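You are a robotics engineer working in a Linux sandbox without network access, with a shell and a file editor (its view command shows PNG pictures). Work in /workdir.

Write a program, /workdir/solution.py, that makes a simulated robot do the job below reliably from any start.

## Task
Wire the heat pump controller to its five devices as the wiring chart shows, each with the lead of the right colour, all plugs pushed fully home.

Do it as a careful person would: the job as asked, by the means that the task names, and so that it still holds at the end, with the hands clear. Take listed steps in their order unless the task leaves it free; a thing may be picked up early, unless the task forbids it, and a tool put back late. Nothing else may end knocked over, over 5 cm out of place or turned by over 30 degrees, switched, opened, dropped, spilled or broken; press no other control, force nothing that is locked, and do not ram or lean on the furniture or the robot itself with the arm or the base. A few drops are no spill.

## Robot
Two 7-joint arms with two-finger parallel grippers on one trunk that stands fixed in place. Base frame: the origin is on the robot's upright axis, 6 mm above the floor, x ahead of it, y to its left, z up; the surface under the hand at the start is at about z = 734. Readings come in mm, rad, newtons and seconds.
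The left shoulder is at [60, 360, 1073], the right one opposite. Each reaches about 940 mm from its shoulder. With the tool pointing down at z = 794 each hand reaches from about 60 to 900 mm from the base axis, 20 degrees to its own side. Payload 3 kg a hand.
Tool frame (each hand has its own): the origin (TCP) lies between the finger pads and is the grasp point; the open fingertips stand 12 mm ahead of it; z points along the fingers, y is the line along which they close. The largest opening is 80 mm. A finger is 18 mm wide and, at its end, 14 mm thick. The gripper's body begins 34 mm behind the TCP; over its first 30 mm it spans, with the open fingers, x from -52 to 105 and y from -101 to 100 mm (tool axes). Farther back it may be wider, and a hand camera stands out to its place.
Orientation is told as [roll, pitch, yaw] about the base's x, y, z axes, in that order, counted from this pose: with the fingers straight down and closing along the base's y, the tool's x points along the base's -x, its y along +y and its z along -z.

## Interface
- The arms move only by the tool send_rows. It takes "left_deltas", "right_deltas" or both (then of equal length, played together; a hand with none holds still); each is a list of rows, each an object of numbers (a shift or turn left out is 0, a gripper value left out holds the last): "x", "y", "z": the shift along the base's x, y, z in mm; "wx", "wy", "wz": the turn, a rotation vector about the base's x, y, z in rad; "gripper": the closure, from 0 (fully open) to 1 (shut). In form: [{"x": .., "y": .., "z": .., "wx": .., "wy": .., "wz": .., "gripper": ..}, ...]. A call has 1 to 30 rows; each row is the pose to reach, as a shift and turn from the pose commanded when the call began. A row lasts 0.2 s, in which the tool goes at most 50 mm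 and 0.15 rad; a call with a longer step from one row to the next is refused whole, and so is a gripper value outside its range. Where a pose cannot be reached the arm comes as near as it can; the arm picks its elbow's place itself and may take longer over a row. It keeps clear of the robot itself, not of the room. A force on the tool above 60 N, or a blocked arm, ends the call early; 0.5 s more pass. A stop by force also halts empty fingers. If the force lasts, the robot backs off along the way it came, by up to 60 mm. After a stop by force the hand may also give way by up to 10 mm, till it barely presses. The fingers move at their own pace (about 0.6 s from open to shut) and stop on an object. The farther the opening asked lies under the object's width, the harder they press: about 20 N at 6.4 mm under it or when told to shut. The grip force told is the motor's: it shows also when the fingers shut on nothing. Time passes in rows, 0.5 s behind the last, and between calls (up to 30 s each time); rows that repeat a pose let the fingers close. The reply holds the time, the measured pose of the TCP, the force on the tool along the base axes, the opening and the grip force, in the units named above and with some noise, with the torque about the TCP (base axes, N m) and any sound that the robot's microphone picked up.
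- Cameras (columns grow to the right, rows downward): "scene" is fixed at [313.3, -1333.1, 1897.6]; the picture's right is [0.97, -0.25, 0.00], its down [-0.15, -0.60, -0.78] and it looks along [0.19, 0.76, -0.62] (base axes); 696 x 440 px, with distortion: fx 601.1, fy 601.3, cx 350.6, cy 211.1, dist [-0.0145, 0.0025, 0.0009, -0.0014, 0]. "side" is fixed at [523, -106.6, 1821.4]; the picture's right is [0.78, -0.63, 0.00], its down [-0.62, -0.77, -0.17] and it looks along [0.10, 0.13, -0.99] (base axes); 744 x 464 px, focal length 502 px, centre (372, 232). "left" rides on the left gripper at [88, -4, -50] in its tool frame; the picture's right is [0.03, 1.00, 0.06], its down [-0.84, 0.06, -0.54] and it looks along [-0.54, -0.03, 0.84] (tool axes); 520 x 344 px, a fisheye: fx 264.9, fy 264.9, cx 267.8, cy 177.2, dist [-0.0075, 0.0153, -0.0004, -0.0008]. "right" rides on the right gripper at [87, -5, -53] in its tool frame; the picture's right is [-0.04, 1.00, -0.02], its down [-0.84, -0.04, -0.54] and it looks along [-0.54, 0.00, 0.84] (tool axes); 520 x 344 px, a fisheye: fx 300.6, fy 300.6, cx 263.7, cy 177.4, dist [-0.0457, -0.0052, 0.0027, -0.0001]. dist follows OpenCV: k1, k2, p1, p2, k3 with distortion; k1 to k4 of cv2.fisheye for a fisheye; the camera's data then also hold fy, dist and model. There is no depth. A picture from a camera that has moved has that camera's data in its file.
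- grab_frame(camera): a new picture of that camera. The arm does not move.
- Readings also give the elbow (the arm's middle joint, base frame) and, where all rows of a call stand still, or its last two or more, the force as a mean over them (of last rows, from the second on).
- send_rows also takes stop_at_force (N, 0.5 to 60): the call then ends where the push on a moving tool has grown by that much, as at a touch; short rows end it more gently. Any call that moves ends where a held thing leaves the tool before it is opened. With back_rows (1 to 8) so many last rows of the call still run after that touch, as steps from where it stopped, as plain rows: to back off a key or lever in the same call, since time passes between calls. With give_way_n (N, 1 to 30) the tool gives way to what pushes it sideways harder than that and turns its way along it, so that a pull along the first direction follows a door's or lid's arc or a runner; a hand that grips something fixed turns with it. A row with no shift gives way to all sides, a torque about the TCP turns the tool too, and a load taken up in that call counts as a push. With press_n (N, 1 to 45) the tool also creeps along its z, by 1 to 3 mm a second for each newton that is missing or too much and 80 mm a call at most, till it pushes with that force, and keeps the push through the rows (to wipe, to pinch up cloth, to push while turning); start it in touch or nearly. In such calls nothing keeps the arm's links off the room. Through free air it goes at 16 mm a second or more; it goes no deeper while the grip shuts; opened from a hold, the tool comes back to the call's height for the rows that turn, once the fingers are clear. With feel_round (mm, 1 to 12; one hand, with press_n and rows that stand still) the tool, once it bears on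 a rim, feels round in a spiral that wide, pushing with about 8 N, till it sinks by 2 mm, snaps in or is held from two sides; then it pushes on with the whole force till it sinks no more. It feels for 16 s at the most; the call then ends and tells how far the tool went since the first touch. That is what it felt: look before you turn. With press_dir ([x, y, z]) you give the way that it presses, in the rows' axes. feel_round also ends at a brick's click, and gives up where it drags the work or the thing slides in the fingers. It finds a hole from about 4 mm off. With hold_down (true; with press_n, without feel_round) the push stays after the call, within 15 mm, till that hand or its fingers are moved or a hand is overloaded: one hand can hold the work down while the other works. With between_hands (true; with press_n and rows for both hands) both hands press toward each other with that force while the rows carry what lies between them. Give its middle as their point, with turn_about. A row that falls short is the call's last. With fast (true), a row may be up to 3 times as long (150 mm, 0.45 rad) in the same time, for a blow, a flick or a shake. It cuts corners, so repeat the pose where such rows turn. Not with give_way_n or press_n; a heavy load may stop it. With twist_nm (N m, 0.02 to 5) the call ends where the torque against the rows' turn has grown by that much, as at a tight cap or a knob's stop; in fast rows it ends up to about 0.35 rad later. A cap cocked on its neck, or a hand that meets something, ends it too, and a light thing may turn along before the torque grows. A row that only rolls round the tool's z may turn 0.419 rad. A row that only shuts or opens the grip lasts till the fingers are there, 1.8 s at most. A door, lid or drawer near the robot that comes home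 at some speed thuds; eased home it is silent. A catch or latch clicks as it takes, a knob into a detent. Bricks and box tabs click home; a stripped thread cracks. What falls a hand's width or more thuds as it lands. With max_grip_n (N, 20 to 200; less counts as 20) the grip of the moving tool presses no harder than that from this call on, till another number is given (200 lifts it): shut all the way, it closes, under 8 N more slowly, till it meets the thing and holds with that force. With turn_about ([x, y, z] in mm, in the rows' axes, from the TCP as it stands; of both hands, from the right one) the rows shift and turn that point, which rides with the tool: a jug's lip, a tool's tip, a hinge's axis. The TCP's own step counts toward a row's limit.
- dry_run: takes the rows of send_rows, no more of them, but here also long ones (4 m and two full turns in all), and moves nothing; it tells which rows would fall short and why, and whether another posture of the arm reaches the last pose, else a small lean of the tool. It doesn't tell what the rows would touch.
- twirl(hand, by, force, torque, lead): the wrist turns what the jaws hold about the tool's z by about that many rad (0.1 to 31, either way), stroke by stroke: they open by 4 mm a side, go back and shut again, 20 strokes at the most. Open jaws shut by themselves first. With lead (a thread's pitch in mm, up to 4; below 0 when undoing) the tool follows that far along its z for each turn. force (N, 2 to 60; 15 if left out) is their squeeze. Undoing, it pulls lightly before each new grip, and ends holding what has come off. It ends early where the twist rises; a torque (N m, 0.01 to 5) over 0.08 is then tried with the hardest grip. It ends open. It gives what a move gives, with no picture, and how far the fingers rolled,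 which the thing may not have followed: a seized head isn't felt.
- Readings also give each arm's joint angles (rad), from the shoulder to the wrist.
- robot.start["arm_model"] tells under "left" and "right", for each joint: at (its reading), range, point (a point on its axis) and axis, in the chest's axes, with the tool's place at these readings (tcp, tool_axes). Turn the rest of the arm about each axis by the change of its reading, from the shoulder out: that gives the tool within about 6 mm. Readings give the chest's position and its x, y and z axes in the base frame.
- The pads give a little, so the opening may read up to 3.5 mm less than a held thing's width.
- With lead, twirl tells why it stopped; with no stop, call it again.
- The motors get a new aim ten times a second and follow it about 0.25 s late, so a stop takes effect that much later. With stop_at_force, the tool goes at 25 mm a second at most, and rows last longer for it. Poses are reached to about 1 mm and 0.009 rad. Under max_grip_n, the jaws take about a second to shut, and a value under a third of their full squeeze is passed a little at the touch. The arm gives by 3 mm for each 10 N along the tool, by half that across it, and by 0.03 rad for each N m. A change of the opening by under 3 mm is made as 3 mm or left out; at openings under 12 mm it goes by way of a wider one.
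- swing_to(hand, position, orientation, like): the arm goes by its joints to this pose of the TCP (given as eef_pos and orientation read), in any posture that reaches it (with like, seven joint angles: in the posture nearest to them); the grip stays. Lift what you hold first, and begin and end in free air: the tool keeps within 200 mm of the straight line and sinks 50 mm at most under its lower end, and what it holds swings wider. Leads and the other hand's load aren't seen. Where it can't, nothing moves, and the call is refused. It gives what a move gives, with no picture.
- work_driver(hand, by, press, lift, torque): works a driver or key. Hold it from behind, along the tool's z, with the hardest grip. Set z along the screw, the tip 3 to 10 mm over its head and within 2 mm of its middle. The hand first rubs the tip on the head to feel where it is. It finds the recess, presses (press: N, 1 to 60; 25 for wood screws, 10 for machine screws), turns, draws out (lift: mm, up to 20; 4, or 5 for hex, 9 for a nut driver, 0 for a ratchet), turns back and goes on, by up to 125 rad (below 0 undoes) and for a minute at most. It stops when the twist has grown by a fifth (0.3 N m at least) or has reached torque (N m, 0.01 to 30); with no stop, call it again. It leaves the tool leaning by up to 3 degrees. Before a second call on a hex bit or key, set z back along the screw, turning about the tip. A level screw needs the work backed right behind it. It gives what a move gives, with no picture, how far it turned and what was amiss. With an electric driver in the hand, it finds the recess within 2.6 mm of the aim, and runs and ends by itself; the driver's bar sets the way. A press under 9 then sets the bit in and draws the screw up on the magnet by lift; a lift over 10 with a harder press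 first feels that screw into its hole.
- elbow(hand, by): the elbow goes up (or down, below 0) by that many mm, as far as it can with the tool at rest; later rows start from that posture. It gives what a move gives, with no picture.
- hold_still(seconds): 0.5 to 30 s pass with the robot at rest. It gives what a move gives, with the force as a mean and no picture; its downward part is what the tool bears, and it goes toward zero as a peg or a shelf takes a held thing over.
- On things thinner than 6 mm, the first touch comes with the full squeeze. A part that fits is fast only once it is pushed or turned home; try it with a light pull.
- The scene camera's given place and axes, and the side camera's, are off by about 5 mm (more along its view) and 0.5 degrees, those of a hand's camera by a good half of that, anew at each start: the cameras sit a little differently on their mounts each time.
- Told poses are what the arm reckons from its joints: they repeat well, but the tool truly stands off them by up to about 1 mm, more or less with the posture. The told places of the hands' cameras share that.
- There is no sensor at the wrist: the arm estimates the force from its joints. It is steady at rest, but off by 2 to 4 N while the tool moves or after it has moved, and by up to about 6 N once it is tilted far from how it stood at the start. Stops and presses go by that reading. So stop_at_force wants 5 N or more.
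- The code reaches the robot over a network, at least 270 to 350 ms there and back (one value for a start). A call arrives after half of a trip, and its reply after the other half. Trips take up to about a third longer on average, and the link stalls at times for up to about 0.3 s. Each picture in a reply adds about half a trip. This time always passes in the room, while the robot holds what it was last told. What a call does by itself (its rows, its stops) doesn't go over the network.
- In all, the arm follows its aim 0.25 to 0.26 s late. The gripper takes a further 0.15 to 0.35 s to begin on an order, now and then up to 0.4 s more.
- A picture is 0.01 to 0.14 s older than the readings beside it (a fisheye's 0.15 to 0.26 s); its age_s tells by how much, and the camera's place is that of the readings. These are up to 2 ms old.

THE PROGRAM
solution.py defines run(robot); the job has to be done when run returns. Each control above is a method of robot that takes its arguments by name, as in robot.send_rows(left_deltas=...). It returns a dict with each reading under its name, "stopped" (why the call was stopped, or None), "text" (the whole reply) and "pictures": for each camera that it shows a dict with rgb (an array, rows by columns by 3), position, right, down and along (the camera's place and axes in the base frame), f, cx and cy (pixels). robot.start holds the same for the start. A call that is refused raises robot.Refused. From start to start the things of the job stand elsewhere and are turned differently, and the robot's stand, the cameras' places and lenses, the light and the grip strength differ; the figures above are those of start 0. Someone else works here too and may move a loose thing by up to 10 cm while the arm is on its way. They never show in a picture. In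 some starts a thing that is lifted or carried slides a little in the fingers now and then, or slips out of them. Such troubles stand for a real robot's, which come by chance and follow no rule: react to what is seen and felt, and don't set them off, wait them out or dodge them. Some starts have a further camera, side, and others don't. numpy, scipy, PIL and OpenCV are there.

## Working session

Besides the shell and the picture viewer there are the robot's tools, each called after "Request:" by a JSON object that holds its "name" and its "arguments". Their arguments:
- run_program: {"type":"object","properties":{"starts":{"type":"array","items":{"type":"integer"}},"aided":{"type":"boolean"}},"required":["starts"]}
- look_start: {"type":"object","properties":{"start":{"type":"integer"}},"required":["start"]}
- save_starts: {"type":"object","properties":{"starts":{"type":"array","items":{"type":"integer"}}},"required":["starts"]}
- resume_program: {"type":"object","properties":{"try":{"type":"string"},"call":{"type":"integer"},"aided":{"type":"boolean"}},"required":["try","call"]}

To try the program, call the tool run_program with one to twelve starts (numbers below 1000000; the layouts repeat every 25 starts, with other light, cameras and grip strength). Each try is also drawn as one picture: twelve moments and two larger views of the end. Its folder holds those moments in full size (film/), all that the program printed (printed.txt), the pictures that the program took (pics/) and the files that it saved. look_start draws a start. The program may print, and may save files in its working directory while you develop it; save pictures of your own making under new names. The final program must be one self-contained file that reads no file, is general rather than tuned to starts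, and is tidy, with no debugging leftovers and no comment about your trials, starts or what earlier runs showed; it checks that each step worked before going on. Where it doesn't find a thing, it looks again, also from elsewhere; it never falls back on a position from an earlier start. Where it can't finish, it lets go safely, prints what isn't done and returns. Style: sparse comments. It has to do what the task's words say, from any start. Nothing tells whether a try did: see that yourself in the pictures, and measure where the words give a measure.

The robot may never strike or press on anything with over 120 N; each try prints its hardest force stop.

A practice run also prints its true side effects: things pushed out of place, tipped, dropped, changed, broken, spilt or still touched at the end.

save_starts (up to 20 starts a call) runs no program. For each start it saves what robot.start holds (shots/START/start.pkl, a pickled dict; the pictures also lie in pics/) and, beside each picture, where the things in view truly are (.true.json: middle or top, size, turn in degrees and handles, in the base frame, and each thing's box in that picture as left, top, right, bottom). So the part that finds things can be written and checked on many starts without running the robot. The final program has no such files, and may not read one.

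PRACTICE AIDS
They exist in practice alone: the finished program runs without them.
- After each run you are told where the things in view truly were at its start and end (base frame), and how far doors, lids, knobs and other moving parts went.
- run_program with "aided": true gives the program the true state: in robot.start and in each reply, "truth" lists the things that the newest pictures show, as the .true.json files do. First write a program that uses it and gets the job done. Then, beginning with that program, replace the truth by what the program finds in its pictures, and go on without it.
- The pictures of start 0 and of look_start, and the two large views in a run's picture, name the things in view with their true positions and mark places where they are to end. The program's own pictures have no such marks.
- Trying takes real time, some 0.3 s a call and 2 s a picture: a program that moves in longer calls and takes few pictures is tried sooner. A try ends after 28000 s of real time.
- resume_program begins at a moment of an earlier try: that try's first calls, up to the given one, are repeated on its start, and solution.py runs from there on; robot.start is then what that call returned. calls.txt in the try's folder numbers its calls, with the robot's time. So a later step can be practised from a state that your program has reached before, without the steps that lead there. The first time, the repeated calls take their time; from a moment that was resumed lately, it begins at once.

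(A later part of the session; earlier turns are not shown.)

View /workdir/tmp/a.png

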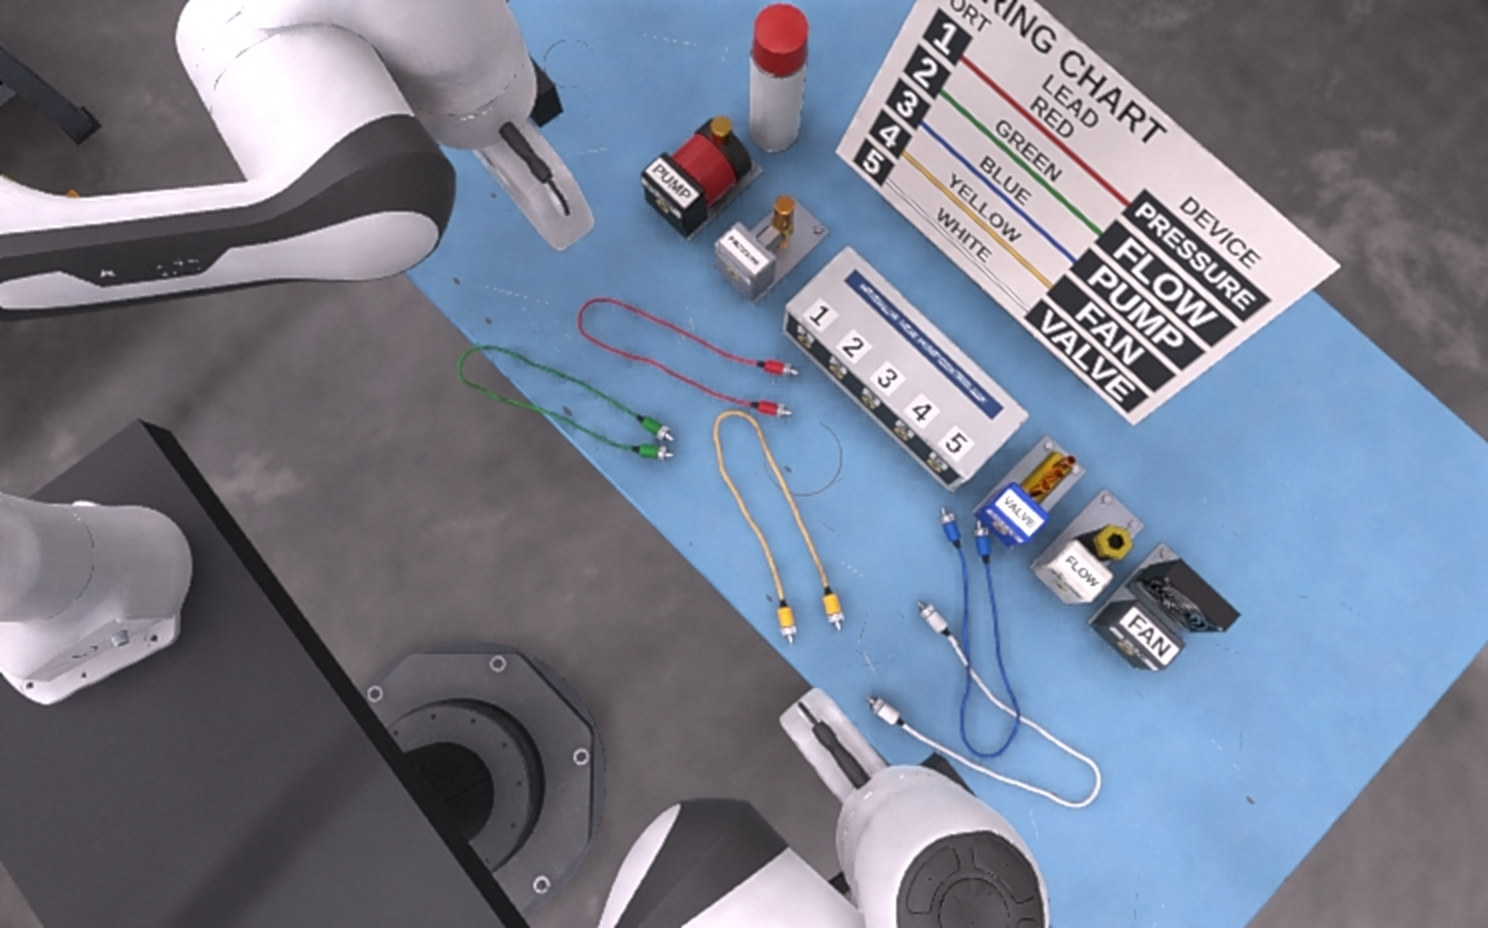

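View /workdir/tmp/b.png

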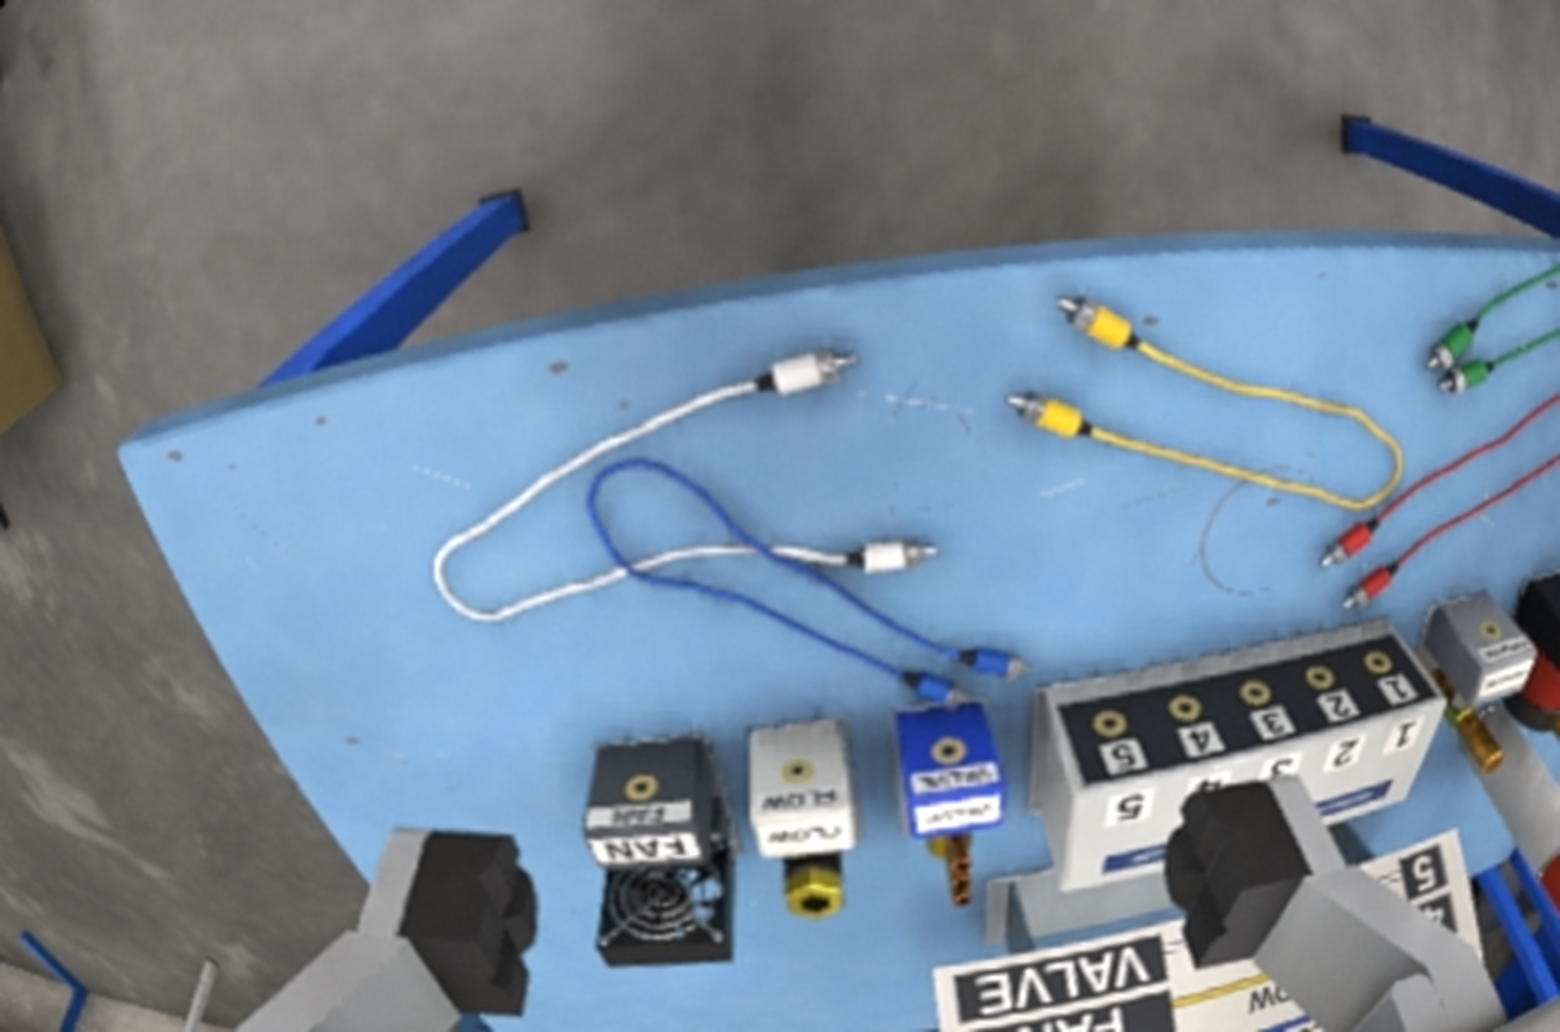

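View /workdir/tmp/a.png

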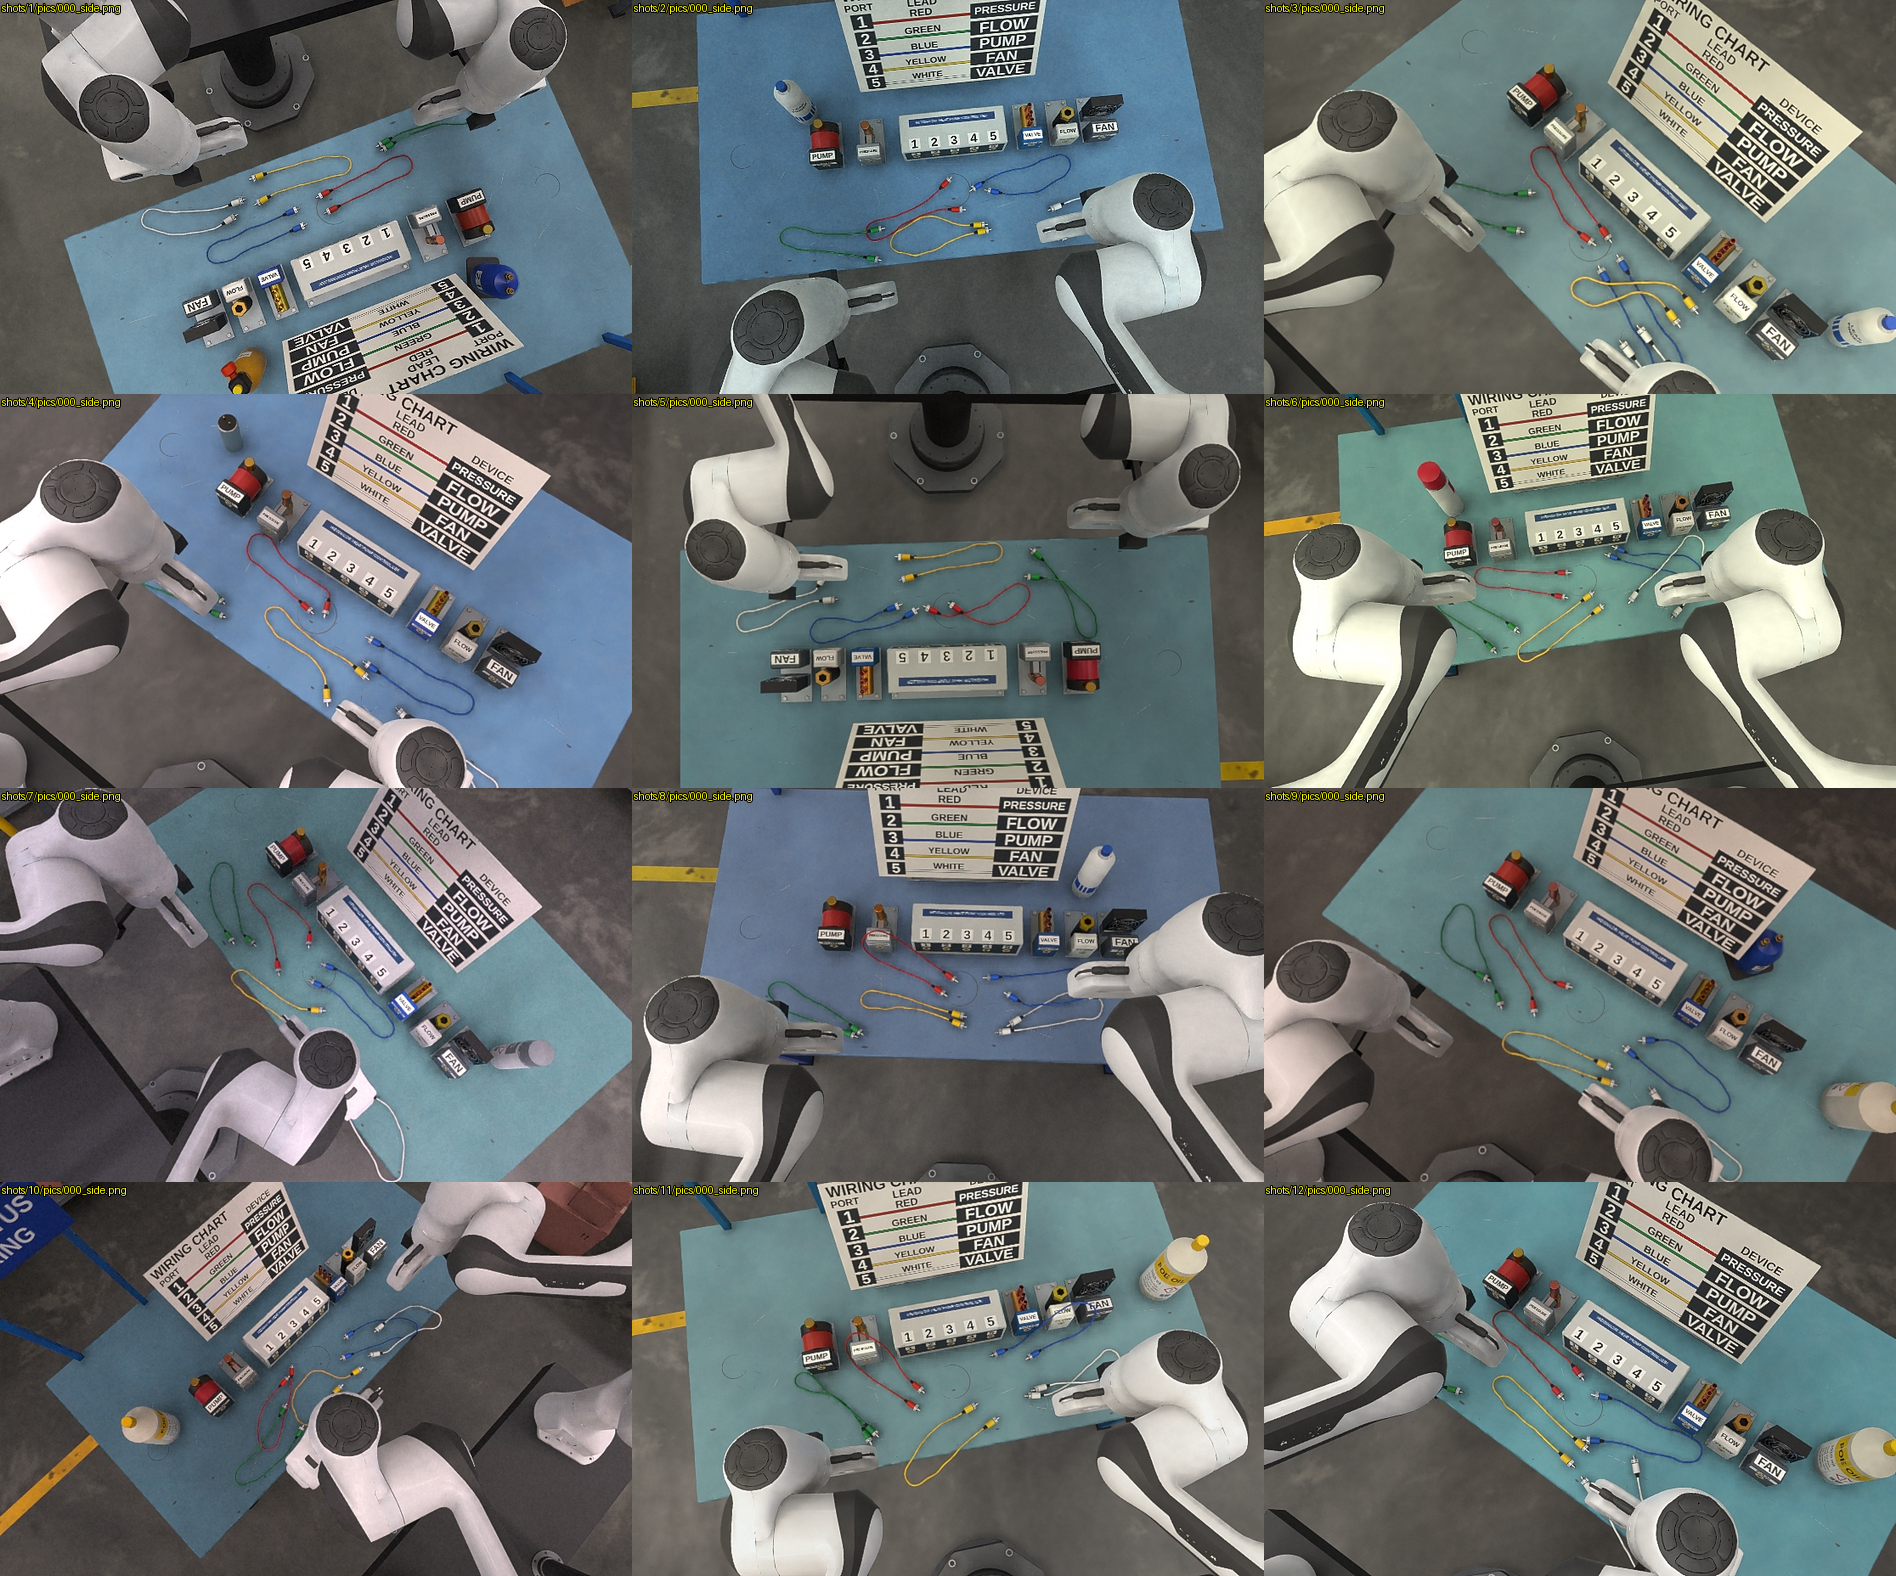

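View /workdir/tmp/a.png

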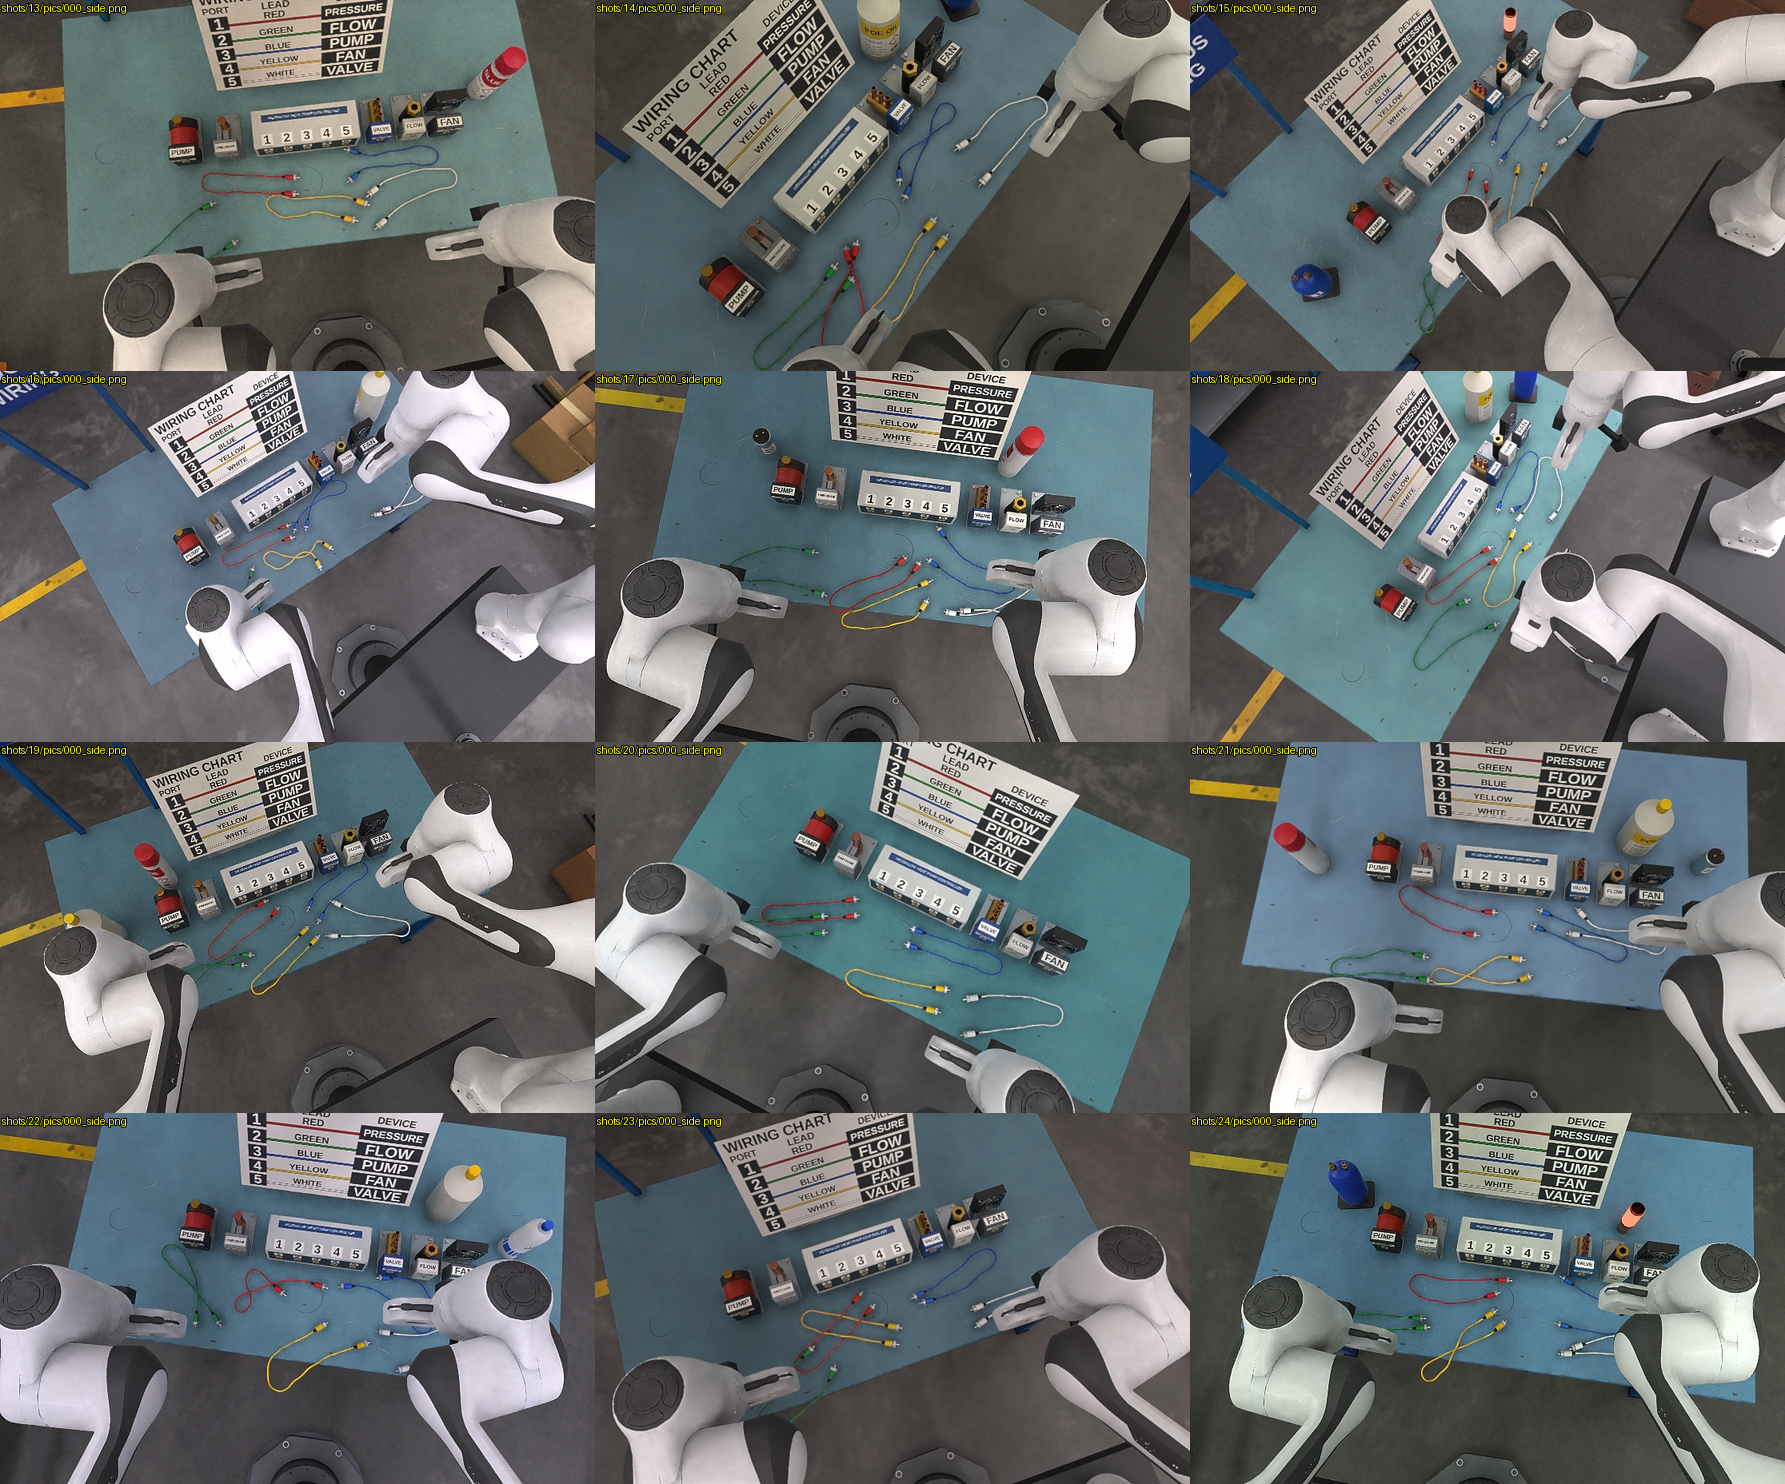

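```bash
cd /workdir; cat > solution.py <<'E'
import numpy as np, pickle, time
from scipy.spatial.transform import Rotation as Rot
R0=np.diag([-1.,1,-1])
def rmat(rpy): return Rot.from_euler('xyz',rpy).as_matrix()@R0
def run(robot):
    st={h:(np.array(robot.start[h+'_eef_pos']),rmat(robot.start[h+'_orientation'])) for h in('left','right')}
    log=[]
    def move(h,p,rpy,g=None):
        p0,r0=st[h]; p=np.array(p,float); R=rmat(rpy)
        w=Rot.from_matrix(R@r0.T).as_rotvec(); d=p-p0
        n=int(max(np.linalg.norm(d)/40,np.linalg.norm(w)/0.13))+1
        rows=[dict(zip(('x','y','z','wx','wy','wz'),map(float,np.r_[d,w]*k/n))) for k in range(1,n+1)]
        if g is not None:
            for r in rows: r['gripper']=g
        rows+= [rows[-1]]*2
        t=time.time()
        r=robot.send_rows(**{h+'_deltas':rows})
        print(time.time()-t,p,rpy,list(r['pictures']),r['text'])
        st[h]=(p,R); return r
    def shot(c):
        t=time.time()
        r=robot.grab_frame(camera=c); log.append(r); print('shot',time.time()-t,list(r)); return r
    r=move('left',[680,150,900],[0,0,0]); print(shot('left')['text'])
    move('left',[750,50,800],[0,0,0]); shot('left'); shot('scene')
    move('right',[720,-250,850],[0,-0.2,1.4]); shot('right')
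    move('left',[750,50,800],[0,0,0],0.82); shot('left'); shot('right')
    move('left',[700,50,850],[0,0,1.57],0.82); shot('right')
    move('left',[700,50,850],[0,0,1.57],0.0); shot('right')
    move('left',[650,100,1000],[0,-0.8,0],0.0); shot('left')
    move('right',[625,-144,780],[0,0,np.radians(-113)]); shot('right')
    move('right',[625,-144,756],[0,0,np.radians(-113)],0.6); shot('right')
    print(robot.dry_run(left_deltas=[dict(x=400,y=0,z=-100)])['text'])
    print([a for a in dir(robot) if not a.startswith('_')])
    pickle.dump(log,open('log.pkl','wb'))
E
```

```text
(no output)
```

Request:
{"name": "run_program", "arguments": {"starts": [0], "aided": true}}

```text
start 0: the program ran to its end; ended at 33 s after 21 calls; force stops 0; side effects: none; picture: runs/003_start0/film.png
truly, at the start (base frame, mm): green lead middle [528.0, 237.0, 736.0]; green plug middle [580.0, 109.0, 741.0], turned -139.0 degrees; green plug middle [598.0, 129.0, 741.0], turned -162.0 degrees; red lead middle [662.0, 197.0, 737.0]; red plug middle [711.0, 66.0, 741.0], turned -142.0 degrees; red plug middle [746.0, 97.0, 741.0], turned -142.0 degrees; yellow lead middle [643.0, -7.0, 737.0]; yellow plug middle [578.0, -124.0, 741.0], turned 153.0 degrees; yellow plug middle [625.0, -144.0, 741.0], turned 157.0 degrees; blue lead middle [715.0, -286.0, 738.0]; blue plug middle [778.0, -158.0, 741.0], turned -18.0 degrees; blue plug middle [795.0, -191.0, 741.0], turned -30.0 degrees; white lead middle [681.0, -367.0, 737.0]; white plug middle [599.0, -260.0, 741.0], turned 14.0 degrees; white plug middle [701.0, -220.0, 742.0], turned 3.0 degrees; spray can middle [926.0, 324.0, 834.0], turned 134.0 degrees
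truly, at the end (base frame, mm): green lead middle [528.0, 237.0, 736.0]; green plug middle [580.0, 109.0, 741.0], turned -139.0 degrees; green plug middle [598.0, 129.0, 741.0], turned -162.0 degrees; red lead middle [662.0, 197.0, 737.0]; red plug middle [711.0, 66.0, 741.0], turned -142.0 degrees; red plug middle [746.0, 97.0, 741.0], turned -142.0 degrees; yellow lead middle [643.0, -7.0, 737.0]; yellow plug middle [578.0, -124.0, 741.0], turned 153.0 degrees; yellow plug middle [625.0, -144.0, 741.0], turned 157.0 degrees; blue lead middle [715.0, -286.0, 738.0]; blue plug middle [778.0, -158.0, 741.0], turned -18.0 degrees; blue plug middle [795.0, -191.0, 741.0], turned -30.0 degrees; white lead middle [681.0, -367.0, 737.0]; white plug middle [599.0, -260.0, 741.0], turned 14.0 degrees; white plug middle [701.0, -220.0, 742.0], turned 3.0 degrees; spray can middle [926.0, 324.0, 834.0], turned 134.0 degrees
11, 0.674, -1.374]
right_elbow: [313.0, -357.0, 1278.9]
left joints allow a turn about the tool's z of: [5.236, -2.443]
chest position: [-0.0, -0.1, 1072.9]
chest axes: [[1.0, 0.0, 0.0], [0.0, 1.0, 0.0], [0.0, 0.0, 1.0]]
shot 0.9473249912261963 ['stopped', 'text', 'taken', 'truth', 'pictures']
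3.212744951248169 [ 625. -144.  780.] [0, 0, np.float64(-1.9722220547535925)] [] time_s: 29.8
left_eef_pos: [650.1, 100.5, 999.6]
left_orientation: [-0.005, -0.799, 0.006]
left_wrist_force: [0.4, 0.2, -0.8]
left_mean force: [0.37, 0.19, -0.73]
left_ft_torque: [0.28, 0.06, -0.19]
left_grip_width: 80.0
left_gripper_force: 0.2
left_joint angles: [1.0, 0.276, -0.681, 2.142, -1.283, 0.12, 1.646]
left_elbow: [182.8, 263.0, 1360.0]
right_eef_pos: [625.1, -144.1, 779.8]
right_orientation: [-0.002, 0.0, -1.972]
right_wrist_force: [0.2, -2.0, 0.9]
right_mean force: [0.26, -1.82, 0.87]
right_ft_torque: [0.24, 0.05, 0.04]
right_grip_width: 80.0
right_gripper_force: 0.1
right_joint angles: [-0.223, 0.759, 0.588, 1.944, -0.684, 0.649, -3.508]
right_elbow: [331.1, -375.1, 1255.0]
right joints allow a turn about the tool's z of: [6.283, -0.349]
chest position: [-0.0, -0.1, 1072.9]
chest axes: [[1.0, 0.0, 0.0], [0.0, 1.0, 0.0], [0.0, 0.0, 1.0]]
shot 1.0150752067565918 ['stopped', 'text', 'taken', 'truth', 'pictures']
1.0717918872833252 [ 625. -144.  756.] [0, 0, np.float64(-1.9722220547535925)] [] time_s: 32.1
left_eef_pos: [650.1, 100.4, 999.6]
left_orientation: [-0.005, -0.799, 0.004]
left_wrist_force: [1.1, 0.2, -1.1]
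left_mean force: [1.01, 0.18, -1.06]
left_ft_torque: [0.32, 0.05, -0.16]
left_grip_width: 80.0
left_gripper_force: 0.1
left_joint angles: [1.0, 0.276, -0.681, 2.142, -1.283, 0.12, 1.646]
left_elbow: [182.8, 263.0, 1360.0]
right_eef_pos: [624.9, -144.1, 756.1]
right_orientation: [0.005, -0.002, -1.972]
right_wrist_force: [-0.3, -1.4, -0.3]
right_mean force: [-0.24, -1.34, -0.16]
right_ft_torque: [0.04, -0.18, 0.01]
right_grip_width: 32.2
right_gripper_force: 0.1
right_joint angles: [-0.195, 0.806, 0.55, 1.925, -0.723, 0.614, -3.482]
right_elbow: [339.9, -371.0, 1241.0]
right joints allow a turn about the tool's z of: [6.283, -0.349]
chest position: [-0.0, -0.1, 1072.9]
chest axes: [[1.0, 0.0, 0.0], [0.0, 1.0, 0.0], [0.0, 0.0, 1.0]]
shot 0.7680437564849854 ['stopped', 'text', 'taken', 'truth', 'pictures']
left hand would fall short: row 1 (row 1: the arm is stretched; short by 108.0 mm and 0.0 rad; no clear posture reaches the last pose from here)
['Refused', 'start']
```

```bash
cd /workdir; ls runs/003_start0 runs/003_start0/pics; cat runs/003_start0/calls.txt | cut -c1-150| head; head -30 runs/003_start0/printed.txt; python3 tools/mont.py tmp/a.png 3 1.2 $(ls runs/003_start0/pics/*.png | grep -v -E "000_|scene")
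```

```text
runs/003_start0:
calls.txt
film
film.png
log.pkl
pics
printed.txt
solution.py

runs/003_start0/pics:
000_left.json
000_left.png
000_right.json
000_right.png
000_scene.json
000_scene.png
000_side.json
000_side.png
002_left.json
002_left.png
004_left.json
004_left.png
006_scene.json
006_scene.png
008_right.json
008_right.png
011_left.json
011_left.png
012_right.json
012_right.png
014_right.json
014_right.png
017_right.json
017_right.png
019_left.json
019_left.png
022_right.json
022_right.png
024_right.json
024_right.png
1 2.5 s send_rows
2 2.8 s grab_frame
3 4.9 s send_rows
4 5.2 s grab_frame
5 5.7 s grab_frame
6 9.3 s send_rows
7 9.6 s grab_frame
8 11.7 s send_rows
9 12.0 s grab_frame
10 12.5 s grab_frame
1.3761610984802246 [680. 150. 900.] [0, 0, 0] [] time_s: 2.5
left_eef_pos: [680.0, 149.9, 899.7]
left_orientation: [0.0, 0.0, 0.0]
left_wrist_force: [0.6, 0.8, -0.6]
left_mean force: [0.59, 0.63, -1.03]
left_ft_torque: [-0.16, 0.0, -0.13]
left_grip_width: 80.0
left_gripper_force: 0.0
left_joint angles: [0.211, 0.522, 0.127, 1.798, -0.086, 0.827, 0.38]
left_elbow: [281.1, 301.9, 1306.0]
right_eef_pos: [530.4, -265.3, 1066.3]
right_orientation: [0.0, 0.0, 0.0]
right_wrist_force: [0.2, -0.4, 1.0]
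right_mean force: [-0.03, -0.6, 0.71]
right_ft_torque: [0.04, 0.14, 0.0]
right_grip_width: 80.0
right_gripper_force: 0.1
right_joint angles: [0.105, -0.195, 0.091, 2.302, 0.021, 1.033, 0.183]
right_elbow: [78.0, -351.0, 1398.8]
left joints allow a turn about the tool's z of: [4.538, -2.269]
chest position: [-0.0, -0.1, 1072.9]
chest axes: [[1.0, -0.0001, 0.0], [0.0001, 1.0, 0.0], [0.0, 0.0, 1.0]]
shot 1.1695091724395752 ['stopped', 'text', 'taken', 'truth', 'pictures']
taken
1.2038288116455078 [750.  50. 800.] [0, 0, 0] [] time_s: 4.9
left_eef_pos: [749.5, 50.0, 799.6]
left_orientation: [0.0, 0.0, 0.0]
left_wrist_force: [0.4, 0.8, -0.8]
left_mean force: [0.8, 0.39, -1.32]
left_ft_torque: [-0.11, -0.09, -0.21]
```

View /workdir/tmp/a.png

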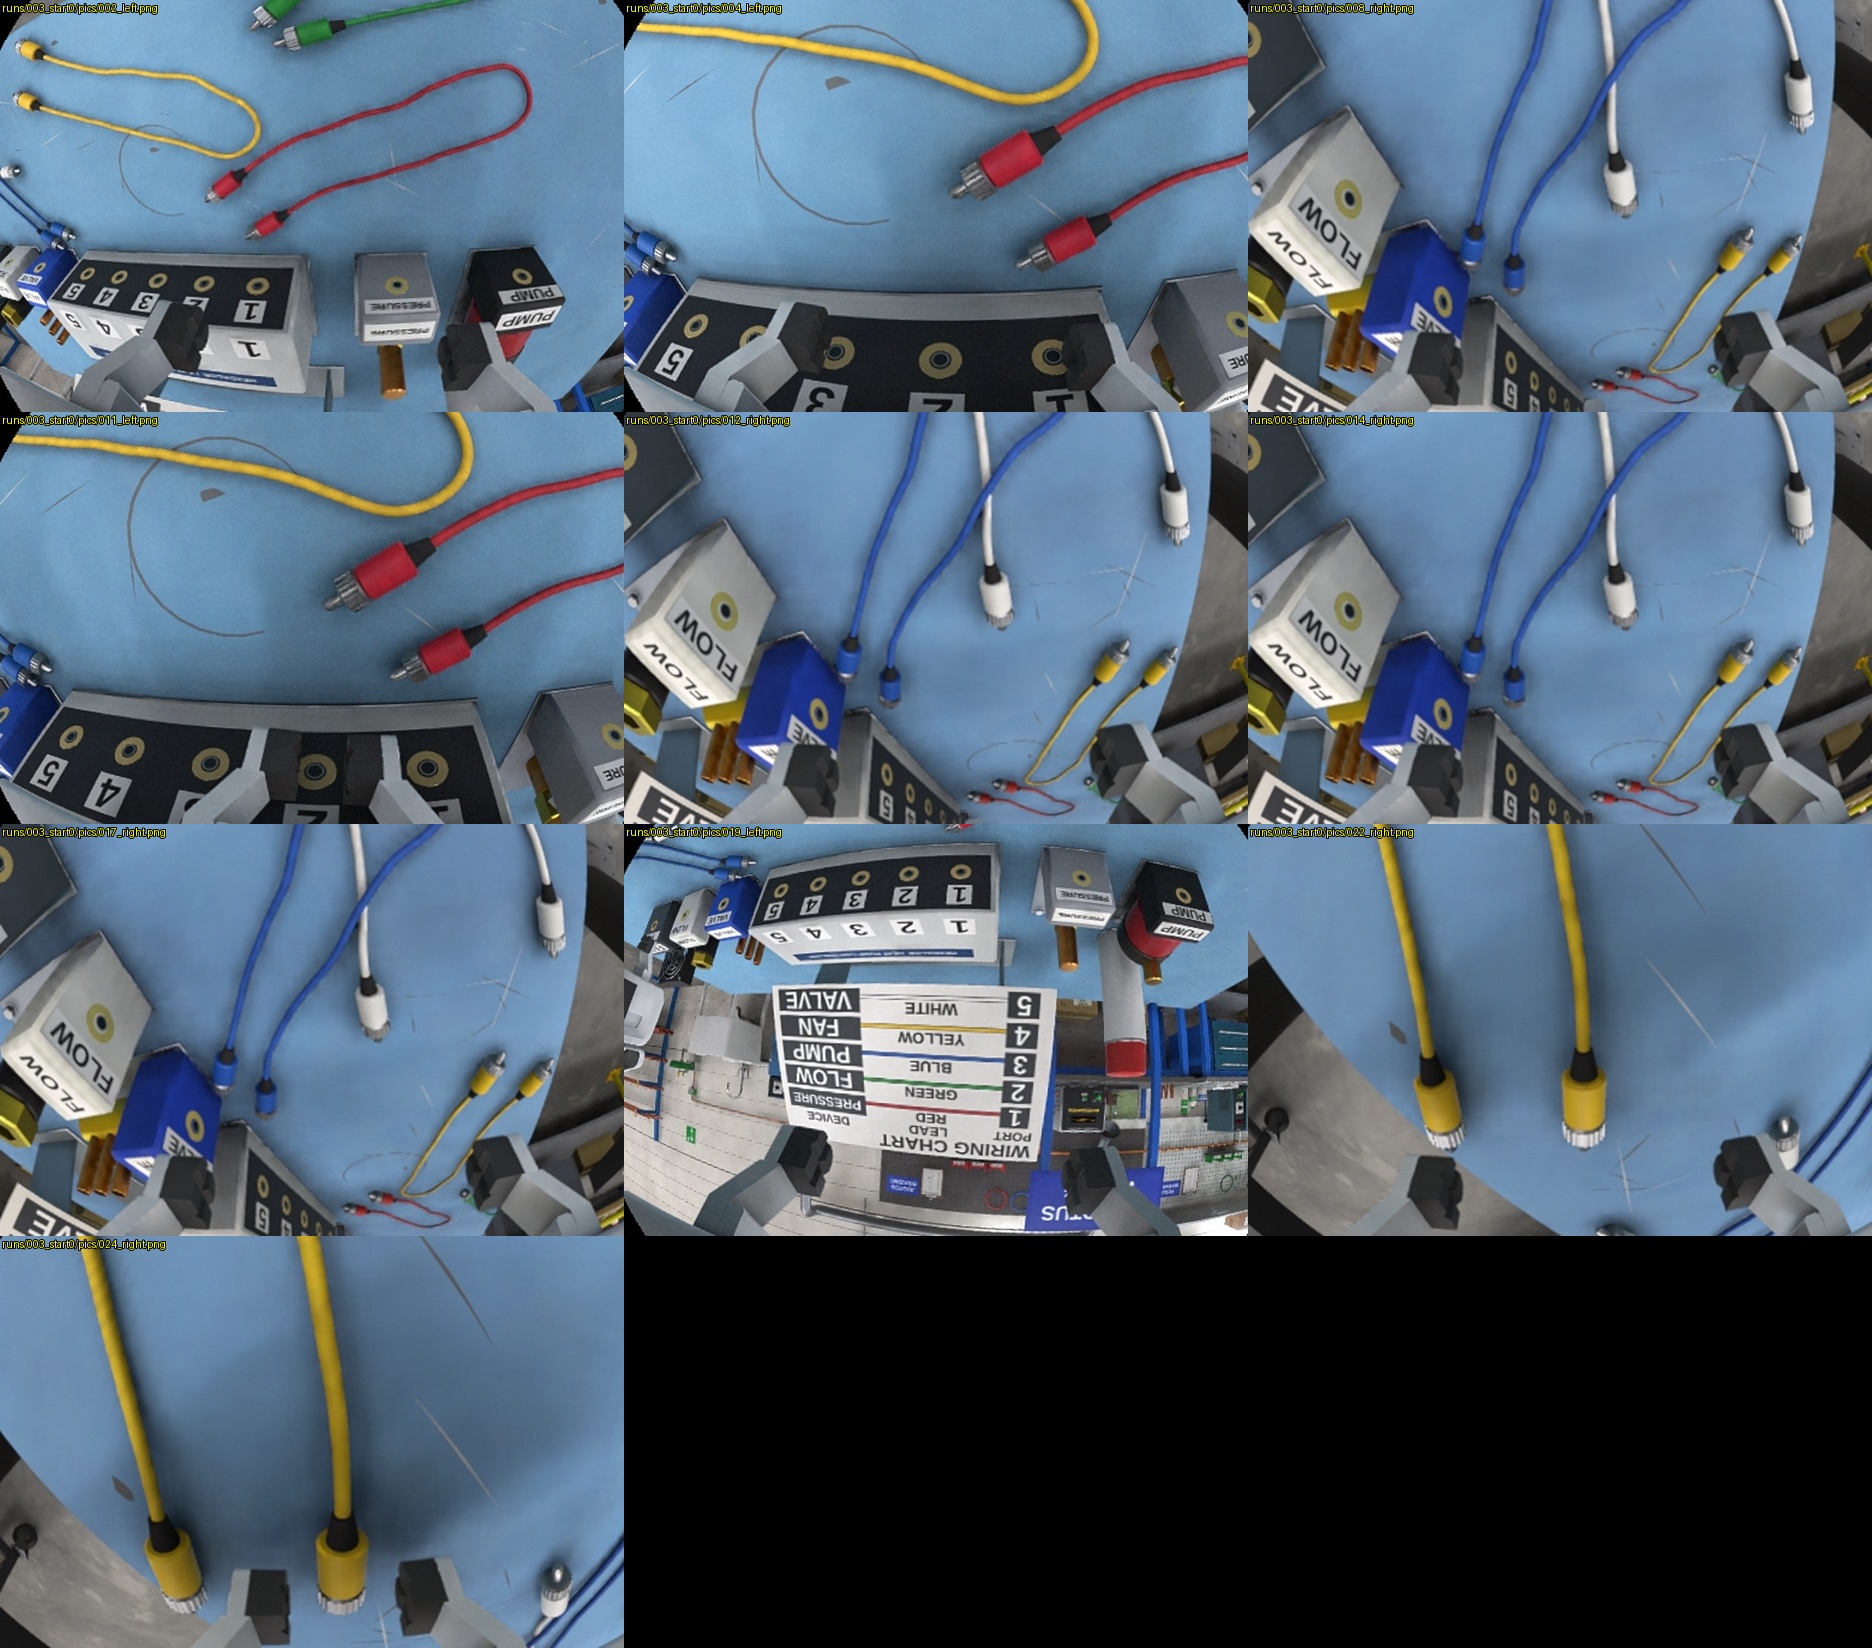

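```bash
cd /workdir; mkdir -p src; cat > src/a_geom.py <<'E'
import base64
import itertools
import zlib

import cv2
import numpy as np
from scipy import ndimage
from scipy.optimize import least_squares, linear_sum_assignment
from scipy.spatial import cKDTree
from scipy.spatial.transform import Rotation

HANDS = ("left", "right")
UP = np.array([0.0, 0.0, 1.0])
TOOL_DOWN = np.diag([-1.0, 1.0, -1.0])


def unit(v):
    v = np.asarray(v, float)
    return v / np.maximum(np.linalg.norm(v, axis=-1, keepdims=True), 1e-12)


def wrap(angle):
    return (angle + np.pi) % (2 * np.pi) - np.pi


def heading(v):
    return float(np.arctan2(v[1], v[0]))


def direction(yaw, rise=0.0):
    return np.array([np.cos(yaw) * np.cos(rise), np.sin(yaw) * np.cos(rise), np.sin(rise)])


def turn(rotvec):
    return Rotation.from_rotvec(rotvec).as_matrix()


def turn_between(start, end):
    return Rotation.from_matrix(end @ start.T).as_rotvec()


def tool_axes(roll, pitch, yaw):
    return Rotation.from_euler("xyz", [roll, pitch, yaw]).as_matrix() @ TOOL_DOWN


class View:
    """One picture with its camera model."""

    def __init__(self, picture):
        self.rgb = np.ascontiguousarray(picture["rgb"], dtype=np.uint8)
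        self.height, self.width = self.rgb.shape[:2]
        self.pos = np.array(picture["position"], float)
        u, _, vt = np.linalg.svd(np.array([picture[k] for k in ("right", "down", "along")], float).T)
        self.axes = u @ vt
        self.focal = np.array([picture["f"], picture.get("fy", picture["f"])], float)
        self.centre = np.array([picture["cx"], picture["cy"]], float)
        self.fisheye = picture.get("model") == "fisheye"
        self.dist = np.array(picture.get("dist", np.zeros(5)), float)

    def _bend(self, theta):
        k, t2 = self.dist, theta * theta
        return theta * (1 + t2 * (k[0] + t2 * (k[1] + t2 * (k[2] + t2 * k[3]))))

    def project(self, points):
        c = (np.asarray(points, float) - self.pos) @ self.axes
        if self.fisheye:
            r = np.maximum(np.hypot(c[..., 0], c[..., 1]), 1e-9)
            xy = c[..., :2] * (self._bend(np.minimum(np.arctan2(r, c[..., 2]), 1.5)) / r)[..., None]
        else:
            xy = c[..., :2] / np.maximum(c[..., 2:], 1e-3)
            r2 = np.minimum((xy ** 2).sum(-1, keepdims=True), 2.0)
            xy = xy * (1 + r2 * (self.dist[0] + r2 * self.dist[1]))
        return xy * self.focal + self.centre

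    def rays(self, pixels):
        xy = (np.asarray(pixels, float) - self.centre) / self.focal
        r = np.maximum(np.linalg.norm(xy, axis=-1, keepdims=True), 1e-9)
        if self.fisheye:
            theta = r.copy()
            for _ in range(8):
                theta += r - self._bend(theta)
            c = np.concatenate([xy / r * np.sin(theta), np.cos(theta)], -1)
        else:
            xy = xy / (1 + r ** 2 * (self.dist[0] + r ** 2 * self.dist[1]))
            c = unit(np.concatenate([xy, np.ones_like(r)], -1))
        return c @ self.axes.T

    def on_plane(self, pixels, point, normal=UP):
        d = self.rays(pixels)
        return self.pos + d * (((np.asarray(point) - self.pos) @ normal) / (d @ normal))[..., None]

    def sample(self, points, image=None):
        px = self.project(points).astype(np.float32)
        image = self.rgb if image is None else image
        return cv2.remap(image, px[..., 0], px[..., 1], cv2.INTER_LINEAR)


def grid(origin, right, down, xs, ys):
    return origin + np.asarray(xs)[None, :, None] * right + np.asarray(ys)[:, None, None] * down


def meet(origins, rays):
    """The point nearest to all rays."""
    across = np.eye(3) - rays[:, :, None] * rays[:, None, :]
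    return np.linalg.solve(across.sum(0), np.einsum("nij,nj->i", across, origins))
E
cat > tools/explore_head.py <<'E'
import pickle
class Ex:
    def __init__(s,robot):
        s.robot=robot; s.log=[]; s.last=robot.start
        s.st={h:(np.array(robot.start[h+'_eef_pos']),tool_axes(*robot.start[h+'_orientation'])) for h in HANDS}
    def move(s,h,p,rpy,g=None,step=40,hold=2,**kw):
        p0,r0=s.st[h]; p=np.array(p,float); R=tool_axes(*rpy) if np.ndim(rpy)==1 else rpy
        w=turn_between(r0,R); d=p-p0
        n=int(max(np.linalg.norm(d)/step,np.linalg.norm(w)/0.13))+1
        rows=[dict(zip(('x','y','z','wx','wy','wz'),map(float,np.r_[d,w]*k/n))) for k in range(1,n+1)]
        if g is not None:
            for r in rows: r['gripper']=g
        rows+= [rows[-1]]*hold
        r=s.robot.send_rows(**{h+'_deltas':rows[:30]},**kw)
        print(r['time_s'],h,np.round(p,1),r[h+'_eef_pos'],r[h+'_orientation'],'F',r[h+'_wrist_force'],r[h+'_ft_torque'],r[h+'_grip_width'],r[h+'_gripper_force'],r['stopped'],[l for l in r['text'].split('\n') if not l.startswith(('left','right','chest','time'))])
        s.st[h]=(p,R) if not (r['stopped'] or 'press_n' in kw) else (np.array(r[h+'_eef_pos']),R)
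        s.last=r; return r
    def shot(s,c):
        r=s.robot.grab_frame(camera=c); r['state']={k:v for k,v in s.last.items() if k!='pictures'}; s.log.append(r); return r
    def save(s): pickle.dump(s.log,open('log.pkl','wb'))
E
python3 - <<'E'
exec(open('src/a_geom.py').read())
import pickle
np.set_printoptions(precision=1,suppress=True)
L=pickle.load(open('runs/003_start0/log.pkl','rb'))
V=[View(list(r['pictures'].values())[0]) for r in L]
print([list(r['pictures']) for r in L])
a,b,c=V[0],V[1],V[8]
def tri(*o):
    O=np.array([v.pos for v,_ in o]);D=np.array([v.rays(np.array(p)/1.2) for v,p in o]);P=meet(O,D)
    return P,[v.project(P)*1.2-p for v,p in o]
print('j1',tri((a,(257,286)),(V[4],(428,769-412)),(c,(960-624,872-824))))
print('j3',tri((a,(157,280)),(V[4],(210,763-412)),(c,(860-624,878-824))))
print('j5',tri((a,(88,273)),(V[4],(71,737-412)),(c,(780-624,890-824))))
print('pressure',tri((a,(396,285)),(c,(1081-624,878-824))))
print('pump',tri((a,(523,275)),(c,(1183-624,895-824))))
print('ctl top corner',tri((a,(301,330)),(c,(997-624,914-824))))
print('ctl bot corner',tri((a,(308,257)),(c,(997-624,845-824))))
print('press top corner',tri((a,(439,317)),(c,(1116-624,906-824))))
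print('chart bl',tri((c,(1057-624,991-824)),(V[2],(0,0))))
E
cat src/a_geom.py tools/explore_head.py > solution.py; cat >> solution.py <<'E'
def run(robot):
    e=Ex(robot)
    e.move('left',[600,60,1000],[0,0,0],0.82)
    e.move('right',[600,-230,1060],[0,-0.9,1.57]); e.shot('right')
    e.move('left',[600,20,1000],[0,0,1.57],0.82); e.shot('right')
    e.move('left',[600,20,1000],[0,0,1.57],0.6); e.shot('right')
    e.move('left',[600,20,1000],[0,0,1.57],0.0); e.shot('right')
    e.move('left',[600,60,1000],[0,0,0],0.82)
    e.move('left',[600,60,1000],[0,0,-1.57],0.82); e.shot('right')
    e.save()
E
```

```text
[['left'], ['left'], ['scene'], ['right'], ['left'], ['right'], ['right'], ['right'], ['left'], ['right'], ['right']]
j1 (array([773.6,  92.1, 779.4]), [array([ 0.4, -0.2]), array([ 1.5, -2.1]), array([-1.1,  1.2])])
j3 (array([778.4,   0.4, 782.2]), [array([ 0.2, -0.8]), array([2. , 0.5]), array([-1. ,  0.6])])
j5 (array([787.2, -89.9, 781.9]), [array([-0.1, -0.5]), array([ 0.1, -0.5]), array([0.2, 0.7])])
pressure (array([759.5, 198.8, 781.8]), [array([ 0.3, -1.1]), array([-0.4,  0.9])])
pump (array([764.4, 323.6, 765. ]), [array([ 0.1, -0.2]), array([-0.1,  0.1])])
ctl top corner (array([796.7, 128.7, 803.9]), [array([-0.5,  2.1]), array([ 0.4, -1.8])])
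ctl bot corner (array([784. , 127.8, 727.8]), [array([ 0.1, -0.2]), array([-0.1,  0.2])])
press top corner (array([754.2, 224.7, 813.8]), [array([ 0.2, -4.8]), array([-0.6,  3.8])])
chart bl (array([ -95.5,  -86.5, 1365.5]), [array([-441.4,  413.1]), array([ 0.6, 90.8])])
```

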